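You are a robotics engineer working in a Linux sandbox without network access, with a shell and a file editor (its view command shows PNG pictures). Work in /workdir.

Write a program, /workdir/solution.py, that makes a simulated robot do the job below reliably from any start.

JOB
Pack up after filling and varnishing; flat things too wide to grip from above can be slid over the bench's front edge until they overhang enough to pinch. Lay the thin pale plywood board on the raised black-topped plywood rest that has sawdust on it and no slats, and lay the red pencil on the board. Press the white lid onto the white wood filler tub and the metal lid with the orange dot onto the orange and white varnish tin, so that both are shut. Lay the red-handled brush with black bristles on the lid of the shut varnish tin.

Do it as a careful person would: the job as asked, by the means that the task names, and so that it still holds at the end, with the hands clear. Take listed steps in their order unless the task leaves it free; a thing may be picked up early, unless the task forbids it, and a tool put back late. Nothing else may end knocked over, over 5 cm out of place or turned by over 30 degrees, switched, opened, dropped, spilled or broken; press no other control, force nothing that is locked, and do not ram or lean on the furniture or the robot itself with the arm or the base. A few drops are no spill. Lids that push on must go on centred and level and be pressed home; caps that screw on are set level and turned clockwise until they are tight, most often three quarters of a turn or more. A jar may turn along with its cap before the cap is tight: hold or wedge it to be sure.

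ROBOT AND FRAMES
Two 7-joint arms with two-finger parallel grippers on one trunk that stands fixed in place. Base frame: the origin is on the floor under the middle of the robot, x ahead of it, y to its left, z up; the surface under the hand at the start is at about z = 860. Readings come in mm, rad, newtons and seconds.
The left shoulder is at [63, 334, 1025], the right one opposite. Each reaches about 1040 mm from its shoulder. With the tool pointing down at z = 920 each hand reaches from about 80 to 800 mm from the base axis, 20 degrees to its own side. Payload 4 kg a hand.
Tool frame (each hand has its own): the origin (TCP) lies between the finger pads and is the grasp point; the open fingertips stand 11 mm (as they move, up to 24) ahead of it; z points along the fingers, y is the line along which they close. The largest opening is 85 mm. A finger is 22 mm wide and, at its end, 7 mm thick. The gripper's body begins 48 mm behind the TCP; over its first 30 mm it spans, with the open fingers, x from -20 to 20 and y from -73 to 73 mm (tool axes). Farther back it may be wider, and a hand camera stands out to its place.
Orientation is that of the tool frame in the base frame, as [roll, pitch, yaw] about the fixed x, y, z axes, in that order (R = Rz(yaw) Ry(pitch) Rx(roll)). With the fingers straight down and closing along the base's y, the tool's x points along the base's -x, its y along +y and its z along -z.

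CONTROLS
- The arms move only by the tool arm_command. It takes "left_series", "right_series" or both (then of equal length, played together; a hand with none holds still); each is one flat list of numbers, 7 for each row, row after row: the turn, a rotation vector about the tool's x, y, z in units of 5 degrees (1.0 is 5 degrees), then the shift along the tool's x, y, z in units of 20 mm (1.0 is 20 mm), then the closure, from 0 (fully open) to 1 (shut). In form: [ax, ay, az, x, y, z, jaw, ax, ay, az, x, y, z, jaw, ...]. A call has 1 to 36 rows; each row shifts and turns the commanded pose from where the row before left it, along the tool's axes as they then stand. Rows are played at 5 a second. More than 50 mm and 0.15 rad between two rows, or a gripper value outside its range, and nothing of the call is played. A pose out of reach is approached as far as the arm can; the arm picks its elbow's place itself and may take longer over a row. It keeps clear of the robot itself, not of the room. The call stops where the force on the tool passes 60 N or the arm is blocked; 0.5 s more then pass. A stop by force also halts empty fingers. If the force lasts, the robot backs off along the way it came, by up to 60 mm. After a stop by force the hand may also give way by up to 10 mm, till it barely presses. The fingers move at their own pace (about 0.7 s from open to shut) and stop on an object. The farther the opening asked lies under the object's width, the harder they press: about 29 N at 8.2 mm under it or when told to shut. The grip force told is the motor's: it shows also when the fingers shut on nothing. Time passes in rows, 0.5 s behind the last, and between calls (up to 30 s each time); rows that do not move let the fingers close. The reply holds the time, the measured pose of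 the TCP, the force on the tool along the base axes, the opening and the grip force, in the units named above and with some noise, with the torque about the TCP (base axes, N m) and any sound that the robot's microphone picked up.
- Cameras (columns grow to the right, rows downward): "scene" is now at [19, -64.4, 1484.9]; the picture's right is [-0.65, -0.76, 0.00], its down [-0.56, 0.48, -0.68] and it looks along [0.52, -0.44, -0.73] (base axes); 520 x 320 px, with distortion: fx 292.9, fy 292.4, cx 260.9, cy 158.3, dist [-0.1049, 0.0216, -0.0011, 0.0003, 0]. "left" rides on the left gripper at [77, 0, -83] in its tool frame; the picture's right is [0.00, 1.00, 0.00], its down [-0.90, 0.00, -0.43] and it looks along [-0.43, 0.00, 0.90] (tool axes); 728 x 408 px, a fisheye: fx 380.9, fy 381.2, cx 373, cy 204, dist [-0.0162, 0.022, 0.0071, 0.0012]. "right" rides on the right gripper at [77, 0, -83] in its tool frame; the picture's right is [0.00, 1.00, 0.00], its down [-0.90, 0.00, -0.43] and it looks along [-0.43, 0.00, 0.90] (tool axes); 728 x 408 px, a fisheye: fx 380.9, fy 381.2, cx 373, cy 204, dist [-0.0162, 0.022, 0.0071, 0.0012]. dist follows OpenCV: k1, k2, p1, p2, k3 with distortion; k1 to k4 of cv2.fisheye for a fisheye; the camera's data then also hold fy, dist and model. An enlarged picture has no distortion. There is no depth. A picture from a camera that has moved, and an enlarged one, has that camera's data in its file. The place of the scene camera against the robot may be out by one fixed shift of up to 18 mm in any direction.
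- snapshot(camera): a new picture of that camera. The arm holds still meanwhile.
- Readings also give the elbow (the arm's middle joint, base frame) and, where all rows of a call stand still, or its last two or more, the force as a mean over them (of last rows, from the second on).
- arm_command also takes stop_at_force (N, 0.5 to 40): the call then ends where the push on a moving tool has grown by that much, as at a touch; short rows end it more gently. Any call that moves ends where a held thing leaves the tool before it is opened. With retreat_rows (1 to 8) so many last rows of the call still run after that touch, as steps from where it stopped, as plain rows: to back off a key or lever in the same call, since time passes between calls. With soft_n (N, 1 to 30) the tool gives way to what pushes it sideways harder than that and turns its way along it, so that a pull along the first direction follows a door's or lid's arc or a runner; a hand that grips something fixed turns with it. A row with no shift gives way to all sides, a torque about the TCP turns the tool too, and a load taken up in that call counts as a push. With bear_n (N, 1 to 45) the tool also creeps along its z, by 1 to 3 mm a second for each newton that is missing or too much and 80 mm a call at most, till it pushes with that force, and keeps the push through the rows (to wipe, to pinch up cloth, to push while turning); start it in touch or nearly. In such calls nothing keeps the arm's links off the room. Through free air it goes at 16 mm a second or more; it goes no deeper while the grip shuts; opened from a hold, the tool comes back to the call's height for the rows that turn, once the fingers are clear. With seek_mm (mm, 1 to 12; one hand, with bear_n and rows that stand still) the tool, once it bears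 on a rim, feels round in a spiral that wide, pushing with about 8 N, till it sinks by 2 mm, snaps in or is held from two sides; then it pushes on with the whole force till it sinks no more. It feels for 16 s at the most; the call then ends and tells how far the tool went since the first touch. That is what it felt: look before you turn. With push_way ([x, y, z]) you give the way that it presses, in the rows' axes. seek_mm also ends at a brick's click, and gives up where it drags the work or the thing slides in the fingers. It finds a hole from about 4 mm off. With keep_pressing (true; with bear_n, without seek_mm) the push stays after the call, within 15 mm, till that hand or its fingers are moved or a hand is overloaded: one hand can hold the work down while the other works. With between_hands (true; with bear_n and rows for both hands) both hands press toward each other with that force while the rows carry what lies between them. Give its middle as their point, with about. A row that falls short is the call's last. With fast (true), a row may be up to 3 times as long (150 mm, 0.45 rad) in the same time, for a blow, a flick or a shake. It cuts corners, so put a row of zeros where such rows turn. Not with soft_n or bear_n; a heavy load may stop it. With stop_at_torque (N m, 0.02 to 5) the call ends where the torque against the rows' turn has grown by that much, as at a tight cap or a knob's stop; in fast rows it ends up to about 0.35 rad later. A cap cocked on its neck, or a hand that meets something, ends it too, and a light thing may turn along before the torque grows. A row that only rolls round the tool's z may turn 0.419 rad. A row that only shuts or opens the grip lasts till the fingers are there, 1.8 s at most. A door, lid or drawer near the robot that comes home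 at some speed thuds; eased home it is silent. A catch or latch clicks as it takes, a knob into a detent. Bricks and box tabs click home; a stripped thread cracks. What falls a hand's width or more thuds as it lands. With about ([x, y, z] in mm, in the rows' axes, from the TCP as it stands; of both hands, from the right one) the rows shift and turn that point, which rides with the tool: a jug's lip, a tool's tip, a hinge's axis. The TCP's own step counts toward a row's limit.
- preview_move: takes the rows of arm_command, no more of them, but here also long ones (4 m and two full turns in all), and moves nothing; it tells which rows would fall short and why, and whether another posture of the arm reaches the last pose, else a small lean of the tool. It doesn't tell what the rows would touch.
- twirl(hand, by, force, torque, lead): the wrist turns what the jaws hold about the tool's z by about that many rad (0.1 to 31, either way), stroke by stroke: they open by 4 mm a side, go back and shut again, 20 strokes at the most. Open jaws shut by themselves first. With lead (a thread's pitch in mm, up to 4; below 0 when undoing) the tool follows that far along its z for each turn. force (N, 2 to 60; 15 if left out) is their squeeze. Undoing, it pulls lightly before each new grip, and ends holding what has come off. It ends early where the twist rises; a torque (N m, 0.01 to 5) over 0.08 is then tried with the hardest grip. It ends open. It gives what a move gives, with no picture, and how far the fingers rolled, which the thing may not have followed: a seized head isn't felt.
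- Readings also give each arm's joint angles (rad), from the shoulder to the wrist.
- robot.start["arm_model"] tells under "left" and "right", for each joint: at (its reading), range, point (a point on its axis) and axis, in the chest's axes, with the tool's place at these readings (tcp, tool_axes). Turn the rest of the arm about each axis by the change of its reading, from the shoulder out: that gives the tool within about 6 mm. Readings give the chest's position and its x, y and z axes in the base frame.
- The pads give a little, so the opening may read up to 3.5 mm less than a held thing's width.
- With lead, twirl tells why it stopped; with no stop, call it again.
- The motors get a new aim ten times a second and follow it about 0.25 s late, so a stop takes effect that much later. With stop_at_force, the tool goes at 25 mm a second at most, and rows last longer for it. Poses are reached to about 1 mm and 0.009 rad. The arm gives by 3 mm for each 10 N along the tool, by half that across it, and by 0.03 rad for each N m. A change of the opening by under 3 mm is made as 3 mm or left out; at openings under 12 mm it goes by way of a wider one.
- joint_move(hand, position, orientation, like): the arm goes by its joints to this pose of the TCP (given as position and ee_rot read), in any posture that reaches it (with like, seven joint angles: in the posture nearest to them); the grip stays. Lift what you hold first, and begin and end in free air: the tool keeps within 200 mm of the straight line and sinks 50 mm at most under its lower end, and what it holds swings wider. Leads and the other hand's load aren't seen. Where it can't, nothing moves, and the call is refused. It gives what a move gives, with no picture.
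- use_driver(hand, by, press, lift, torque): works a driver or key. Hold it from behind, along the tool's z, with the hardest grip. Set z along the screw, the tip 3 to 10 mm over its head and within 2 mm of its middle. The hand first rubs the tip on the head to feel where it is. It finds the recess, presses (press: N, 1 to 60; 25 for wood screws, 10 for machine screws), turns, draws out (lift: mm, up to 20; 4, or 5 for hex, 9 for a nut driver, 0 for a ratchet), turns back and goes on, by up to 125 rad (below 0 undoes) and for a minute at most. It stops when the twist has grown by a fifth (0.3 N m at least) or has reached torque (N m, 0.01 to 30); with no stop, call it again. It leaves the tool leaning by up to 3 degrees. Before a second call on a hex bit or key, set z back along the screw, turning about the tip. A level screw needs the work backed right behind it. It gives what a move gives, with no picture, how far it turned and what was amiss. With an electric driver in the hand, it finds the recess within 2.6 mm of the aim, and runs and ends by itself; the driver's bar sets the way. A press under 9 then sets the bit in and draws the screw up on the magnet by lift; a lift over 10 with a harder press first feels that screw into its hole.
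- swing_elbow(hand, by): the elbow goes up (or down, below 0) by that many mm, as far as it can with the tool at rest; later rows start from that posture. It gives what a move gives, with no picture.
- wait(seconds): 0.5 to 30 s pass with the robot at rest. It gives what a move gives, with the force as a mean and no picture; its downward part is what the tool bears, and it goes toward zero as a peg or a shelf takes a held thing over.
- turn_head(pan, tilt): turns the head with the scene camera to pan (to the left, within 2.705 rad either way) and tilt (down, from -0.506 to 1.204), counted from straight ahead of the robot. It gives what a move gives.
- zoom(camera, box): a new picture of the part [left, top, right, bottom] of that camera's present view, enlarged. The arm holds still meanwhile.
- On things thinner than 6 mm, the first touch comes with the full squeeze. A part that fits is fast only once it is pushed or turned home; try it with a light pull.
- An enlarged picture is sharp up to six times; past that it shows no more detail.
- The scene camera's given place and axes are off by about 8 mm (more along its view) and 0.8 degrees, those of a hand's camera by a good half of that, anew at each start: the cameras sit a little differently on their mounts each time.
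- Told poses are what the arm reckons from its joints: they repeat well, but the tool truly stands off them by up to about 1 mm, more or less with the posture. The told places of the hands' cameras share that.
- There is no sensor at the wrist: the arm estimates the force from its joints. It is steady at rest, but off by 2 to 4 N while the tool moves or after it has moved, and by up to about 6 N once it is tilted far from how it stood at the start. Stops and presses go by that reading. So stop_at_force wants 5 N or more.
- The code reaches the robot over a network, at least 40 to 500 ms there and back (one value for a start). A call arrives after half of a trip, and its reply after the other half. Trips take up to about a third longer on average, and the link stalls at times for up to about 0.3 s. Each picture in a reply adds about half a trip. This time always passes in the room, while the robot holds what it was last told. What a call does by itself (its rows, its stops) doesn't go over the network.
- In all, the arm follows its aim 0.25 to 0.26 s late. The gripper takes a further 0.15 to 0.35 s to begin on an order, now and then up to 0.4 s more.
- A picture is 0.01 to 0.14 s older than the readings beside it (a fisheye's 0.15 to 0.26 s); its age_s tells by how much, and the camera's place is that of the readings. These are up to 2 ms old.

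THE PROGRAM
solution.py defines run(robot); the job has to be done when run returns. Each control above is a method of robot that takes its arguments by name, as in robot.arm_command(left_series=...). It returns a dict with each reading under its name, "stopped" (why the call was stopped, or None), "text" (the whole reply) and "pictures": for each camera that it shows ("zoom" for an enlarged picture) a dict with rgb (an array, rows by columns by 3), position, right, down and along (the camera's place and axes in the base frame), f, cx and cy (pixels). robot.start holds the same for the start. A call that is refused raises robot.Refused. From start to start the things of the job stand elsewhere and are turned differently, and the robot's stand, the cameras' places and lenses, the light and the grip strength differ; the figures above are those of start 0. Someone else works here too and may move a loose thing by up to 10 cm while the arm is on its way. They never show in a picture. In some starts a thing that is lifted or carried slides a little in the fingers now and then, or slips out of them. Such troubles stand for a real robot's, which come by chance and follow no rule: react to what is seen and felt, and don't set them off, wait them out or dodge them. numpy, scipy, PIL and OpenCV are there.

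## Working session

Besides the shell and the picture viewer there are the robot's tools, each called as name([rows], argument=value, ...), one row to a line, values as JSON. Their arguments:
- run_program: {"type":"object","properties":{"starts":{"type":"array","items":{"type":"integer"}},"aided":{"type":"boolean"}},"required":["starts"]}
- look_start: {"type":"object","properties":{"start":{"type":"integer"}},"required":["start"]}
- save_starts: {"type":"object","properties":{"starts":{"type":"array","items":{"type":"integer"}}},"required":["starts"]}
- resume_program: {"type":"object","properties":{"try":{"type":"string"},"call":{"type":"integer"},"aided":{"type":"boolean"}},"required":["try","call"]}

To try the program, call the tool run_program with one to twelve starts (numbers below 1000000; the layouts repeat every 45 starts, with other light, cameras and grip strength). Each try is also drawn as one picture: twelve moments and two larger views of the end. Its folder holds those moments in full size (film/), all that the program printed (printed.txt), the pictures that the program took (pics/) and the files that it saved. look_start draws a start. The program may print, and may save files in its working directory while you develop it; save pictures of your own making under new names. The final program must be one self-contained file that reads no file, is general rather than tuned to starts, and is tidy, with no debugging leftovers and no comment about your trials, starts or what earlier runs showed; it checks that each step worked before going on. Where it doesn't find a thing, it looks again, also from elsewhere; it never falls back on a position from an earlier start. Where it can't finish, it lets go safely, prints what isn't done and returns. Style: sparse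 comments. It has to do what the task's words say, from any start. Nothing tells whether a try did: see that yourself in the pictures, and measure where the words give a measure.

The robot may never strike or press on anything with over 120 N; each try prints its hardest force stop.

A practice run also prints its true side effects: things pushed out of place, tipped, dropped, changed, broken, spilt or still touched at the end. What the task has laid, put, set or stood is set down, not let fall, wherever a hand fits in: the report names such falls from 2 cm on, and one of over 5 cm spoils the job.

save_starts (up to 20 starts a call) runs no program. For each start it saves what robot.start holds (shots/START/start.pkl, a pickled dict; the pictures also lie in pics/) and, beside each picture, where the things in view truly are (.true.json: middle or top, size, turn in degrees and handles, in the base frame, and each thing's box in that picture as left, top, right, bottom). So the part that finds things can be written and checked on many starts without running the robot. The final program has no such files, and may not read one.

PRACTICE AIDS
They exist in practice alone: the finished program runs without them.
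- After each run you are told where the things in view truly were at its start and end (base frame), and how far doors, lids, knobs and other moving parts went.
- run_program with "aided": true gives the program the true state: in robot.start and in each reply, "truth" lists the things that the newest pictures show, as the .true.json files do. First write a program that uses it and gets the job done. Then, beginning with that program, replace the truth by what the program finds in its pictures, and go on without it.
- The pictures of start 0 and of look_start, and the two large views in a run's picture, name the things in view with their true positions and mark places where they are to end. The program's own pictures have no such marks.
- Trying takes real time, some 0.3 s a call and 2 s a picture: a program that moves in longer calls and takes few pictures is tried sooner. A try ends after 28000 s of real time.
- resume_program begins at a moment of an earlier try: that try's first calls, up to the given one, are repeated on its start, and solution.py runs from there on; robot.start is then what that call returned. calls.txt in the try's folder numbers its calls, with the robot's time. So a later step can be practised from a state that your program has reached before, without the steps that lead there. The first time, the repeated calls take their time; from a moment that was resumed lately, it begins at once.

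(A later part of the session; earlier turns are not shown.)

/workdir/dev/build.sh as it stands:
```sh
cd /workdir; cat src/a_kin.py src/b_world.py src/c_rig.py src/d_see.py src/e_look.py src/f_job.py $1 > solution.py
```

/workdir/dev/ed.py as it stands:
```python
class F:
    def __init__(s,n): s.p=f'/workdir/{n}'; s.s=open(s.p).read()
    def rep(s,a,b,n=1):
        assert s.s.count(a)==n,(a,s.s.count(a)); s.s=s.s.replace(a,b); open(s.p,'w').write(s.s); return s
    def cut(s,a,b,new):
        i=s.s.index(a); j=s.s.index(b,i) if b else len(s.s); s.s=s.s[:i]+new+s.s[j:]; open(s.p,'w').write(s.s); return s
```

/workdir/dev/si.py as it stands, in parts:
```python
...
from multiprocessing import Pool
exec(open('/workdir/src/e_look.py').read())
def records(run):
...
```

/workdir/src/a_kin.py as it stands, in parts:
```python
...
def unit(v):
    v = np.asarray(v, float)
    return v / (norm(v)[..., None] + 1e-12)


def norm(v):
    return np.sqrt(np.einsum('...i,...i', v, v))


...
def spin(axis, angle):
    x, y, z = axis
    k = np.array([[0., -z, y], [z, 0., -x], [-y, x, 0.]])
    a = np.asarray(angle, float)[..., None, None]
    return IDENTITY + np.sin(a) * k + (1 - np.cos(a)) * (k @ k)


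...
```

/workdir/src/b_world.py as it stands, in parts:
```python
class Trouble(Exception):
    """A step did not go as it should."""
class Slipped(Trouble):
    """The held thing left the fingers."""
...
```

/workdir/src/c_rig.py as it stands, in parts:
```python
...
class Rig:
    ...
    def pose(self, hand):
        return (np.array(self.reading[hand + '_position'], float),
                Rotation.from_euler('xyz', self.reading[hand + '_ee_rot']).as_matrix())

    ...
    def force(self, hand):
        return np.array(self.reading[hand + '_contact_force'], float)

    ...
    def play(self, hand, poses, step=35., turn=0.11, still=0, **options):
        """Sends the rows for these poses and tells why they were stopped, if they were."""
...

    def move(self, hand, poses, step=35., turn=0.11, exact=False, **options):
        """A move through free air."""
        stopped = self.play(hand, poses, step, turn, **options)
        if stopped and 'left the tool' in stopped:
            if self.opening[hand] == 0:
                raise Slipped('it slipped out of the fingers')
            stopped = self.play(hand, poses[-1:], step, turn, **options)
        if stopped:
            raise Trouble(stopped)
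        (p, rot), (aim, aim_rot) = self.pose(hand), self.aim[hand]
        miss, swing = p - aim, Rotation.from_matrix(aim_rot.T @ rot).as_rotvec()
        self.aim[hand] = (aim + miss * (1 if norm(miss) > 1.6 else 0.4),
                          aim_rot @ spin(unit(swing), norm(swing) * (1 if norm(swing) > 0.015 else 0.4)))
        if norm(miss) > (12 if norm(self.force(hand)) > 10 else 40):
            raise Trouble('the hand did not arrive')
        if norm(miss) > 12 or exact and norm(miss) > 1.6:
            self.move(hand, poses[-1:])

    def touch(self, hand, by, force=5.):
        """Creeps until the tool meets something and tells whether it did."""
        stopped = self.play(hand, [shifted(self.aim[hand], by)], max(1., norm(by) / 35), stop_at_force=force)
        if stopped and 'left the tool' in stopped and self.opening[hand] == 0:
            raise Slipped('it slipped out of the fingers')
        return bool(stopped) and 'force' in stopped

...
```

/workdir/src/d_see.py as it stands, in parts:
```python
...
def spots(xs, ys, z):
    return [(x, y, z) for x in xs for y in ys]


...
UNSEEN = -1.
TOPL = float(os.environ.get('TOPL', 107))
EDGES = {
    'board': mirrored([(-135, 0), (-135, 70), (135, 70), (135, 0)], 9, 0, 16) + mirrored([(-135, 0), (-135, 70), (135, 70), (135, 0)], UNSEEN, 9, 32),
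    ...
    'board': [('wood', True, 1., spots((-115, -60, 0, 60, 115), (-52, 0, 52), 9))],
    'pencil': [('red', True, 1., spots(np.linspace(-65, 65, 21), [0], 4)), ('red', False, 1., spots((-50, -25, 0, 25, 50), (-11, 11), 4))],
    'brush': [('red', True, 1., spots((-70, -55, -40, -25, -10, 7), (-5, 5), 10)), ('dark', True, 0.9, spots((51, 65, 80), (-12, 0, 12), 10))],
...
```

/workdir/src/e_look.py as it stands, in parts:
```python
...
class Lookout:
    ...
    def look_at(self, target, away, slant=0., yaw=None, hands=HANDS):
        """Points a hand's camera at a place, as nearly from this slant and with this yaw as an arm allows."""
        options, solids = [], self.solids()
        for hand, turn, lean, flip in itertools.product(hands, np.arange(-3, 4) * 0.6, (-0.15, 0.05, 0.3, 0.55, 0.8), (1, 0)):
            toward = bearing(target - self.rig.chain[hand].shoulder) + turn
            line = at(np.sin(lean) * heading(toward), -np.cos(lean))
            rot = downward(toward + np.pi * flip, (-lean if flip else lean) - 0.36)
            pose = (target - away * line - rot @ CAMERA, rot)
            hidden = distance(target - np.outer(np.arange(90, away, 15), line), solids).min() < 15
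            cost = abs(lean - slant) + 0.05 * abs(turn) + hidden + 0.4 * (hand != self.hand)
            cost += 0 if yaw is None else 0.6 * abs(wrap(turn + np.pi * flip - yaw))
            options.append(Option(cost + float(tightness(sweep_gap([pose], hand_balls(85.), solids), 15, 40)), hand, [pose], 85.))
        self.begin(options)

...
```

```bash
cd /workdir/dev && python - <<'EOF'
from ed import F
F('src/d_see.py').rep("\nTOPL = float(os.environ.get('TOPL', 107))","").rep("TOPL","111").rep("""spots(np.linspace(-65, 65, 21), [0], 4)), ('red', False, 1., spots((-50, -25, 0, 25, 50), (-11, 11), 4))],""","""spots(np.linspace(-66, 66, 23), [0], 4)), ('red', False, 1., spots((-50, -25, 0, 25, 50), (-11, 11), 4)),
               ('red', False, 0.3, spots((-77, -73, 73, 77), [0], 4))],""")
F('src/e_look.py').rep("np.arange(90, away, 15)","np.arange(110, away, 15)")
F('src/c_rig.py').cut("    def move(","    def touch",'''    def move(self, hand, poses, step=35., turn=0.11, exact=False, slack=40.):
        """A move through free air; what the arm misses of it is made up."""
        stopped = self.play(hand, poses, step, turn)
        if stopped and 'left the tool' in stopped:
            if self.opening[hand] == 0:
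                raise Slipped('it slipped out of the fingers')
            stopped = self.play(hand, poses[-1:], step, turn)
        if stopped:
            raise Trouble(stopped)
        (p, rot), (aim, aim_rot) = self.pose(hand), self.aim[hand]
        miss, swing = p - aim, Rotation.from_matrix(aim_rot.T @ rot).as_rotvec()
        self.aim[hand] = (aim + miss * (1 if norm(miss) > 1.6 else 0.4),
                          aim_rot @ spin(unit(swing), norm(swing) * (1 if norm(swing) > 0.015 else 0.4)))
        if norm(miss) > (12 if norm(self.force(hand)) > 10 else slack):
            raise Trouble('the hand did not arrive')
        if norm(miss) > (1.6 if exact else 12):
            self.move(hand, poses[-1:], slack=12.)

''')
EOF
python si.py 020 | grep "pencil"; cd ..; sh dev/build.sh dev/z_log.py; sh dev/show.sh 020_start47 "take_aim" 400 | grep -A12 "take_aim \. . \|take_aim (" | grep "SEE\|take_aim\|begin" | head -30
```

```text
find pencil hand             n4/4 share 1.00 1.00 score 0.84 0.87 err 4.7 8.8  020_47/200
find pencil^ hand            n2/2 share 1.00 1.00 score 0.85 0.86 err 5.8 8.0  020_46/194
m/pick_an pencil hand        n4/4 share 0.83 0.96 score 0.78 0.83 err 3.0 4.9  020_47/207
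m/refresh pencil head        n4/4 share 0.88 1.00 score 0.86 0.86 err 1.9 2.4  
m/refresh pencil^ head       n14/15 share 1.00 1.00 score 0.83 0.85 err 2.5 2.6  
take_aim50 pencil^ hand      n2/2 share 0.42 0.42 score 0.41 0.54 err 1.7 1.8 020_47/215 
take_aim50 pencil^ head      n1/1 share 0.46 0.46 score 0.58 0.58 err 3.2 3.2  
>>> take_aim (right cost 1.39 z[ 0.9 -0.5 0. ]
 SEE 144 right r64 <board 421.8 205.0 33 z1035> 0.00 0.00 off 0.0 err [ 0.8 0. -0.5]
 SEE 145 scene r64 <board 406.5 193.8 33 z1035> 0.24 0.90 off 19.3 err [-14.5 -11.2 -0.5]
<<< take_aim [[[296.9 163.6 974.5] .] <board 421.8 205.0 33 z970>] cpu0.3
>>> take_aim (right cost 0.33 z[ 0. 0.3 -1. ]
 SEE 215 right r50 <pencil 480.3 292.1 -146 z1014> 0.48 0.50 off 10.4 err [14.3 9.1 1. ]
 SEE 216 scene r50 <pencil 466.8 282.1 -146 z1014> 0.61 0.42 off 3.7 err [ 0.8 -0.9 1. ]
 SEE 217 right r16 <board 460.7 279.4 33 z970> 0.81 0.44 off 1.5 err [0.7 0.4 0.5]
<<< take_aim [[[ 462.5 280.5 1006.5] .] <pencil 459.6 278.6 -147 z979>] cpu0.5
 SEE 222 scene r16 <brush 714.3 -308.3 166 z860> 0.54 0.50 off 2.1 err [ 3.3 -0.3 -0.5]
>>> take_aim (right cost 1.04 z[ 0.8 -0.6 0. ]
<<<< begin (left cost 0.54 z[ 0.6 -0.5 -0.6]
 SEE 283 right r30 <white lid 656.1 -178.7 15 z1038> 0.00 0.00 off 0.0 err [-0.9 -0.7 0.8]
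 SEE 284 left r30 <white lid 654.6 -177.7 15 z1038> 0.89 0.82 off 1.8 err [-2.4 0.3 0.8]
 SEE 285 right r16 <tub 673.6 -179.0 0 z860> 0.54 1.00 off 1.0 err [-0.4 -1. -0.5]
<<< take_aim [[[ 604.1 -167.9 977.8] .] <white lid 656.1 -178.7 15 z973>] cpu0.4
>>> take_aim (right cost 1.16 z[ 0.6 -0.8 0. ]
<<<< begin (left cost 0.91 z[ 0.1 -0.9 -0.4]
 SEE 390 right r30 <metal lid 700.4 -443.0 0 z1042> 0.00 0.00 off 0.0 err [-0.6 -2. -0.2]
```

run_program(starts=[45,50,56,67,82,48], aided=true)

```text
start 45: the program ran to its end; ended at 800 s after 427 calls; force stops 0; side effects: none; picture: runs/021_start45/film.png
truly, at the start (base frame, mm): plywood shim middle [506.0, -419.0, 864.0], turned -134.0 degrees; left plywood rest top [629.0, -163.0, 970.0], turned -135.0 degrees; wood filler tub middle [437.0, -629.0, 917.0], turned 42.0 degrees; wood varnish tin middle [214.0, -857.0, 918.0], turned 24.0 degrees; glue brush middle [377.0, -769.0, 867.0], turned -9.0 degrees; lid middle [170.0, -552.0, 862.0], turned -135.0 degrees; pencil middle [320.0, -568.0, 864.0], turned -142.0 degrees; filler tub lid middle [290.0, -431.0, 865.0], turned -135.0 degrees; spare clamp pad middle [610.0, -345.0, 974.0], turned -110.0 degrees; grey shop rag middle [659.0, -610.0, 874.0], its own corners [[650.0, -515.0, 880.0], [646.0, -595.0, 861.0], [624.0, -697.0, 861.0], [737.0, -640.0, 872.0]], 40% lying open
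truly, at the end (base frame, mm): plywood shim middle [629.0, -167.0, 974.0], turned -119.0 degrees; left plywood rest top [629.0, -163.0, 970.0], turned -135.0 degrees; wood filler tub middle [437.0, -630.0, 917.0], turned 42.0 degrees; wood varnish tin middle [214.0, -857.0, 918.0], turned 24.0 degrees; glue brush middle [210.0, -858.0, 987.0], turned 41.0 degrees; lid middle [213.0, -857.0, 979.0], turned 164.0 degrees; pencil middle [632.0, -169.0, 983.0], turned 151.0 degrees; sanded pine slat middle [-118.0, -803.0, 980.0], turned -135.0 degrees; sanded pine slat middle [-97.0, -824.0, 1000.0], turned -135.0 degrees; rough cut pine slat middle [-81.0, -849.0, 1020.0], turned -135.0 degrees; rough cut pine slat middle [-49.0, -876.0, 1020.0], turned -135.0 degrees; sanded pine slat middle [-60.0, -862.0, 980.0], turned -135.0 degrees; rough cut pine slat middle [-19.0, -905.0, 1020.0], turned -135.0 degrees; sanded pine slat middle [-31.0, -892.0, 980.0], turned -135.0 degrees
truly, parts that move: toolbox handle turns from 0 (shut) to 90 (open) degrees: -0 at the start, -0 to -0 on the way, -0 at the end; bar clamp jaw slides from -10 (shut) to 230 (open) mm: -0.6 at the start, -0.6 to -0.6 on the way, -0.6 at the end; bar clamp jaw slides from -16 (shut) to 227 (open) mm: -0.6 at the start, -0.6 to -0.6 on the way, -0.6 at the end; toolbox latch turns from 0 (shut) to 100 (open) degrees: 0 at the start, 0 to 0 on the way, 0 at the end; white spray bottle trigger turns from 0 (shut) to 22 (open) degrees: -0 at the start, -0 to -0 on the way, -0 at the end; blue spray bottle trigger turns from 0 (shut) to 22 (open) degrees: -0 at the start, -0 to -0 on the way, -0 at the end

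start 50: the program ran to its end; ended at 1345 s after 686 calls; force stops 0; side effects: spilled 120 ml or g; shelf small paint tin was pushed out of place; something was spilt; picture: runs/021_start50/film.png
truly, at the start (base frame, mm): plywood shim middle [383.0, 471.0, 864.0], turned -45.0 degrees; left plywood rest top [127.0, 594.0, 970.0], turned -45.0 degrees; wood filler tub middle [565.0, 425.0, 917.0], turned -178.0 degrees; wood varnish tin middle [713.0, 364.0, 918.0], turned -8.0 degrees; glue brush middle [689.0, 132.0, 867.0], turned 45.0 degrees; lid middle [516.0, 134.0, 862.0], turned -45.0 degrees; pencil middle [495.0, 339.0, 864.0], turned -45.0 degrees; spare clamp pad middle [309.0, 575.0, 974.0], turned -20.0 degrees; filler tub lid middle [396.0, 255.0, 865.0], turned -45.0 degrees; white pail middle [355.0, 677.0, 903.0], turned -45.0 degrees; grey shop rag middle [575.0, 624.0, 874.0], its own corners [[480.0, 615.0, 880.0], [560.0, 610.0, 861.0], [662.0, 589.0, 861.0], [605.0, 702.0, 872.0]], 40% lying open
truly, at the end (base frame, mm): plywood shim middle [126.0, 594.0, 974.0], turned 18.0 degrees; left plywood rest top [127.0, 594.0, 970.0], turned -45.0 degrees; wood filler tub middle [565.0, 425.0, 917.0], turned -179.0 degrees; wood varnish tin middle [744.0, 333.0, 927.0], turned -16.0 degrees; glue brush middle [689.0, 132.0, 867.0], turned 45.0 degrees; lid middle [623.0, 313.0, 862.0], turned 22.0 degrees; pencil middle [126.0, 597.0, 983.0], turned -71.0 degrees; toolbox handle middle [42.0, 972.0, 1072.0], turned to -0.0 degrees (shut 0.0, open 90.0)
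truly, parts that move: white spray bottle trigger turns from 0 (shut) to 22 (open) degrees: -0 at the start, -0 to -0 on the way, -0 at the end; bar clamp jaw slides from -16 (shut) to 227 (open) mm: -0.6 at the start, -0.6 to -0.6 on the way, -0.6 at the end; bar clamp screw handle turns from -180 (shut) to 1440 (open) degrees: 0 at the start, 0 to 0 on the way, 0 at the end; bar clamp jaw slides from -10 (shut) to 230 (open) mm: -0.6 at the start, -0.6 to -0.6 on the way, -0.6 at the end; toolbox handle turns from 0 (shut) to 90 (open) degrees: -0 at the start, -0 to -0 on the way, -0 at the end; toolbox lid turns from 0 (shut) to 105 (open) degrees: -0 at the start, -0 to -0 on the way, -0 at the end; bar clamp screw handle turns from -180 (shut) to 1440 (open) degrees: 0 at the start, 0 to 0 on the way, 0 at the end; bar clamp screw handle turns from -180 (shut) to 1440 (open) degrees: 0 at the start, 0 to 0 on the way, 0 at the end
Not done: shut the varnish tin, lay the brush on the tin (the tin is nowhere to be seen).

start 56: the program ran to its end; ended at 881 s after 485 calls; force stops 0; side effects: none; picture: runs/021_start56/film.png
truly, at the start (base frame, mm): plywood shim middle [554.0, 62.0, 864.0], turned -90.0 degrees; left plywood rest top [460.0, 330.0, 970.0], turned -90.0 degrees; wood filler tub middle [644.0, -201.0, 917.0], turned -18.0 degrees; wood varnish tin middle [668.0, -447.0, 918.0], turned -82.0 degrees; glue brush middle [391.0, -384.0, 867.0], turned 7.0 degrees; lid middle [410.0, -270.0, 862.0], turned -90.0 degrees; pencil middle [686.0, -86.0, 864.0], turned 179.0 degrees; spare clamp pad middle [575.0, 187.0, 974.0], turned -65.0 degrees; filler tub lid middle [410.0, -100.0, 865.0], turned -90.0 degrees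; sanded pine slat middle [413.0, -652.0, 1000.0], turned -90.0 degrees; rough cut pine slat middle [443.0, -658.0, 1020.0], turned -90.0 degrees; sanded pine slat middle [384.0, -652.0, 980.0], turned -90.0 degrees; rough cut pine slat middle [484.0, -654.0, 1020.0], turned -90.0 degrees; sanded pine slat middle [425.0, -656.0, 980.0], turned -90.0 degrees; sanded pine slat middle [455.0, -661.0, 1000.0], turned -90.0 degrees; sanded pine slat middle [467.0, -652.0, 980.0], turned -90.0 degrees
truly, at the end (base frame, mm): plywood shim middle [459.0, 325.0, 974.0], turned -57.0 degrees; left plywood rest top [460.0, 330.0, 970.0], turned -90.0 degrees; wood filler tub middle [644.0, -202.0, 917.0], turned -18.0 degrees; wood varnish tin middle [669.0, -448.0, 918.0], turned -83.0 degrees; glue brush middle [661.0, -442.0, 988.0], turned -42.0 degrees; lid middle [669.0, -448.0, 979.0], turned -103.0 degrees; pencil middle [463.0, 327.0, 983.0], turned -147.0 degrees; sanded pine slat middle [384.0, -652.0, 980.0], turned -90.0 degrees; sanded pine slat middle [413.0, -652.0, 1000.0], turned -90.0 degrees; rough cut pine slat middle [443.0, -658.0, 1020.0], turned -90.0 degrees; sanded pine slat middle [425.0, -656.0, 980.0], turned -90.0 degrees; sanded pine slat middle [455.0, -661.0, 1000.0], turned -90.0 degrees; rough cut pine slat middle [484.0, -654.0, 1020.0], turned -90.0 degrees; sanded pine slat middle [467.0, -652.0, 980.0], turned -90.0 degrees
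truly, parts that move: toolbox latch turns from 0 (shut) to 100 (open) degrees: 0 at the start, 0 to 0 on the way, 0 at the end; blue spray bottle trigger turns from 0 (shut) to 22 (open) degrees: -0 at the start, -0 to -0 on the way, -0 at the end; toolbox handle turns from 0 (shut) to 90 (open) degrees: -0 at the start, -0 to -0 on the way, -0 at the end; toolbox lid turns from 0 (shut) to 105 (open) degrees: -0 at the start, -0 to -0 on the way, -0 at the end; bar clamp jaw slides from -16 (shut) to 227 (open) mm: -0.6 at the start, -0.6 to -0.6 on the way, -0.6 at the end; bar clamp jaw slides from -10 (shut) to 230 (open) mm: -0.6 at the start, -0.6 to -0.6 on the way, -0.6 at the end; bar clamp screw handle turns from -180 (shut) to 1440 (open) degrees: 0 at the start, 0 to 0 on the way, 0 at the end; bar clamp screw handle turns from -180 (shut) to 1440 (open) degrees: 0 at the start, 0 to 0 on the way, 0 at the end

start 67: the program ran to its end; ended at 1182 s after 584 calls; force stops 0; side effects: none; picture: runs/021_start67/film.png
truly, at the start (base frame, mm): plywood shim middle [504.0, 162.0, 864.0], turned -90.0 degrees; left plywood rest top [410.0, 430.0, 970.0], turned -90.0 degrees; wood filler tub middle [642.0, -29.0, 917.0], turned 133.0 degrees; wood varnish tin middle [696.0, -324.0, 918.0], turned -15.0 degrees; glue brush middle [557.0, -336.0, 867.0], turned 87.0 degrees; lid middle [360.0, -170.0, 862.0], turned -90.0 degrees; pencil middle [465.0, -157.0, 864.0], turned -125.0 degrees; spare clamp pad middle [525.0, 287.0, 974.0], turned -65.0 degrees; filler tub lid middle [360.0, 0.0, 865.0], turned -90.0 degrees; rough cut pine slat middle [434.0, -554.0, 1020.0], turned -90.0 degrees; rough cut pine slat middle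 [393.0, -558.0, 1020.0], turned -90.0 degrees; rough cut pine slat middle [476.0, -554.0, 1020.0], turned -90.0 degrees; sanded pine slat middle [363.0, -552.0, 1000.0], turned -90.0 degrees; sanded pine slat middle [417.0, -552.0, 980.0], turned -90.0 degrees; sanded pine slat middle [405.0, -561.0, 1000.0], turned -90.0 degrees; sanded pine slat middle [446.0, -562.0, 1000.0], turned -90.0 degrees
truly, at the end (base frame, mm): plywood shim middle [407.0, 419.0, 974.0], turned -57.0 degrees; left plywood rest top [410.0, 430.0, 970.0], turned -90.0 degrees; wood filler tub middle [644.0, -29.0, 917.0], turned 134.0 degrees; wood varnish tin middle [696.0, -324.0, 918.0], turned -16.0 degrees; glue brush middle [557.0, -336.0, 867.0], turned 87.0 degrees; lid middle [695.0, -324.0, 979.0], turned -105.0 degrees; pencil middle [414.0, 424.0, 983.0], turned -147.0 degrees; sanded pine slat middle [334.0, -552.0, 980.0], turned -90.0 degrees; sanded pine slat middle [363.0, -552.0, 1000.0], turned -90.0 degrees; rough cut pine slat middle [393.0, -558.0, 1020.0], turned -90.0 degrees; sanded pine slat middle [375.0, -555.0, 980.0], turned -90.0 degrees; sanded pine slat middle [405.0, -561.0, 1000.0], turned -90.0 degrees; rough cut pine slat middle [434.0, -554.0, 1020.0], turned -90.0 degrees; sanded pine slat middle [417.0, -552.0, 980.0], turned -90.0 degrees; sanded pine slat middle [446.0, -562.0, 1000.0], turned -90.0 degrees; rough cut pine slat middle [476.0, -554.0, 1020.0], turned -90.0 degrees
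truly, parts that move: bar clamp jaw slides from -16 (shut) to 227 (open) mm: -0.6 at the start, -0.6 to -0.6 on the way, -0.6 at the end; bar clamp screw handle turns from -180 (shut) to 1440 (open) degrees: 0 at the start, 0 to 0 on the way, 0 at the end; blue spray bottle trigger turns from 0 (shut) to 22 (open) degrees: -0 at the start, -0 to -0 on the way, -0 at the end; toolbox handle turns from 0 (shut) to 90 (open) degrees: -0 at the start, -0 to -0 on the way, -0 at the end; toolbox latch turns from 0 (shut) to 100 (open) degrees: 0 at the start, 0 to 0 on the way, 0 at the end; toolbox lid turns from 0 (shut) to 105 (open) degrees: -0 at the start, -0 to -0 on the way, -0 at the end; bar clamp jaw slides from -10 (shut) to 230 (open) mm: -0.6 at the start, -0.6 to -0.6 on the way, -0.6 at the end; bar clamp screw handle turns from -180 (shut) to 1440 (open) degrees: 0 at the start, 0 to 0 on the way, 0 at the end
Not done: lay the brush on the tin (the brush is no longer where it was seen).

start 82: the program ran to its end; ended at 908 s after 531 calls; force stops 0; side effects: spilled 118 ml or g; filler was pushed out of place; shelf small paint tin was pushed out of place; something was spilt; picture: runs/021_start82/film.png
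truly, at the start (base frame, mm): plywood shim middle [604.0, 62.0, 864.0], turned -90.0 degrees; left plywood rest top [510.0, 330.0, 970.0], turned -90.0 degrees; wood filler tub middle [774.0, -109.0, 917.0], turned 161.0 degrees; wood varnish tin middle [790.0, -248.0, 918.0], turned -156.0 degrees; glue brush middle [540.0, -349.0, 867.0], turned -3.0 degrees; lid middle [460.0, -270.0, 862.0], turned -90.0 degrees; pencil middle [384.0, -53.0, 864.0], turned 90.0 degrees; spare clamp pad middle [625.0, 187.0, 974.0], turned -65.0 degrees; filler tub lid middle [460.0, -100.0, 865.0], turned -90.0 degrees
truly, at the end (base frame, mm): plywood shim middle [508.0, 323.0, 974.0], turned -59.0 degrees; left plywood rest top [510.0, 330.0, 970.0], turned -90.0 degrees; wood filler tub middle [792.0, -60.0, 917.0], turned 165.0 degrees; wood varnish tin middle [735.0, -194.0, 918.0], turned -33.0 degrees; glue brush middle [540.0, -349.0, 867.0], turned -3.0 degrees; lid middle [868.0, -505.0, 862.0], turned 128.0 degrees; pencil middle [503.0, 322.0, 983.0], turned 32.0 degrees; sanded pine slat middle [434.0, -652.0, 980.0], turned -90.0 degrees; sanded pine slat middle [463.0, -652.0, 1000.0], turned -90.0 degrees; rough cut pine slat middle [493.0, -658.0, 1020.0], turned -90.0 degrees; sanded pine slat middle [475.0, -656.0, 980.0], turned -90.0 degrees
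truly, parts that move: toolbox latch turns from 0 (shut) to 100 (open) degrees: 0 at the start, 0 to 0 on the way, 0 at the end; toolbox handle turns from 0 (shut) to 90 (open) degrees: -0 at the start, -0 to -0 on the way, -0 at the end; toolbox lid turns from 0 (shut) to 105 (open) degrees: -0 at the start, -0 to -0 on the way, -0 at the end; bar clamp jaw slides from -16 (shut) to 227 (open) mm: -0.6 at the start, -0.6 to -0.6 on the way, -0.6 at the end; bar clamp jaw slides from -10 (shut) to 230 (open) mm: -0.6 at the start, -0.6 to -0.6 on the way, -0.6 at the end; white spray bottle trigger turns from 0 (shut) to 22 (open) degrees: -0 at the start, -0 to -0 on the way, -0 at the end; blue spray bottle trigger turns from 0 (shut) to 22 (open) degrees: -0 at the start, -0 to -0 on the way, -0 at the end; bar clamp screw handle turns from -180 (shut) to 1440 (open) degrees: 0 at the start, 0 to 0 on the way, 0 at the end
Not done: shut the varnish tin, lay the brush on the tin (no arm can take the metal lid from the edge).

start 48: the program ran to its end; ended at 1201 s after 778 calls; force stops 0; side effects: shelf small paint tin tipped; spilled 736 ml or g; shelf small paint tin was pushed out of place; something was spilt; picture: runs/021_start48/film.png
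truly, at the start (base frame, mm): plywood shim middle [554.0, 112.0, 864.0], turned -90.0 degrees; left plywood rest top [460.0, 380.0, 970.0], turned -90.0 degrees; wood filler tub middle [710.0, -87.0, 917.0], turned -52.0 degrees; wood varnish tin middle [768.0, -247.0, 918.0], turned -163.0 degrees; glue brush middle [544.0, -302.0, 867.0], turned 81.0 degrees; lid middle [410.0, -220.0, 862.0], turned -90.0 degrees; pencil middle [542.0, -90.0, 864.0], turned 147.0 degrees; spare clamp pad middle [575.0, 237.0, 974.0], turned -65.0 degrees; filler tub lid middle [410.0, -50.0, 865.0], turned -90.0 degrees
truly, at the end (base frame, mm): plywood shim middle [463.0, 372.0, 974.0], turned -63.0 degrees; left plywood rest top [460.0, 380.0, 970.0], turned -90.0 degrees; wood filler tub middle [711.0, -87.0, 917.0], turned -52.0 degrees; wood varnish tin middle [815.0, -327.0, 913.0], turned -165.0 degrees; glue brush middle [544.0, -302.0, 867.0], turned 81.0 degrees; lid middle [929.0, -675.0, 862.0], turned 54.0 degrees; pencil middle [468.0, 374.0, 983.0], turned -153.0 degrees; sanded pine slat middle [384.0, -602.0, 980.0], turned -90.0 degrees; sanded pine slat middle [413.0, -602.0, 1000.0], turned -90.0 degrees; rough cut pine slat middle [443.0, -608.0, 1020.0], turned -90.0 degrees; sanded pine slat middle [425.0, -606.0, 980.0], turned -90.0 degrees; sanded pine slat middle [455.0, -611.0, 1000.0], turned -90.0 degrees; rough cut pine slat middle [484.0, -604.0, 1020.0], turned -90.0 degrees; sanded pine slat middle [467.0, -602.0, 980.0], turned -90.0 degrees
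truly, parts that move: toolbox latch turns from 0 (shut) to 100 (open) degrees: 0 at the start, 0 to 0 on the way, 0 at the end; toolbox handle turns from 0 (shut) to 90 (open) degrees: -0 at the start, -0 to -0 on the way, -0 at the end; toolbox lid turns from 0 (shut) to 105 (open) degrees: -0 at the start, -0 to -0 on the way, -0 at the end; bar clamp jaw slides from -16 (shut) to 227 (open) mm: -0.6 at the start, -0.6 to -0.6 on the way, -0.6 at the end; blue spray bottle trigger turns from 0 (shut) to 22 (open) degrees: -0 at the start, -0 to -0 on the way, -0 at the end; bar clamp screw handle turns from -180 (shut) to 1440 (open) degrees: 0 at the start, 0 to 0 on the way, 0 at the end; bar clamp screw handle turns from -180 (shut) to 1440 (open) degrees: 0 at the start, 0 to 0 on the way, 0 at the end; bar clamp screw handle turns from -180 (shut) to 1440 (open) degrees: 0 at the start, 0 to 0 on the way, 0 at the end
Not done: shut the varnish tin, lay the brush on the tin (the metal lid is no longer where it was seen).
```

```bash
cd /workdir && ls runs | tail -20 && wc -l src/*.py && cat dev/show.sh && ls runs/021_start48
```

```text
018_start0
018_start11
018_start16
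018_start17
018_start19
018_start22
018_start37
018_start5
018_start8
019_start12
019_start19
019_start37
020_start46
020_start47
021_start45
021_start48
021_start50
021_start56
021_start67
021_start82
  141 src/a_kin.py
  173 src/b_world.py
  276 src/c_rig.py
  265 src/d_see.py
  247 src/e_look.py
  553 src/f_job.py
 1655 total
# show.sh rundir from-pattern lines
grep -v "begin \. *$\|has_moved <\|has_moved False\|^>* find\|^<* find\|w 8[45]\.[0-9] *$" /workdir/runs/$1/out.txt | awk "/$2/{f=1} f" | sed 's/the force on the tool changed b/TOUCH/; s/  */ /g; s/ q\[.*//; s/score //; s/share //' | cut -c1-150 | head -$3
calls.txt
data
film
film.png
out.txt
pics
printed.txt
sights.pkl
solution.py
```

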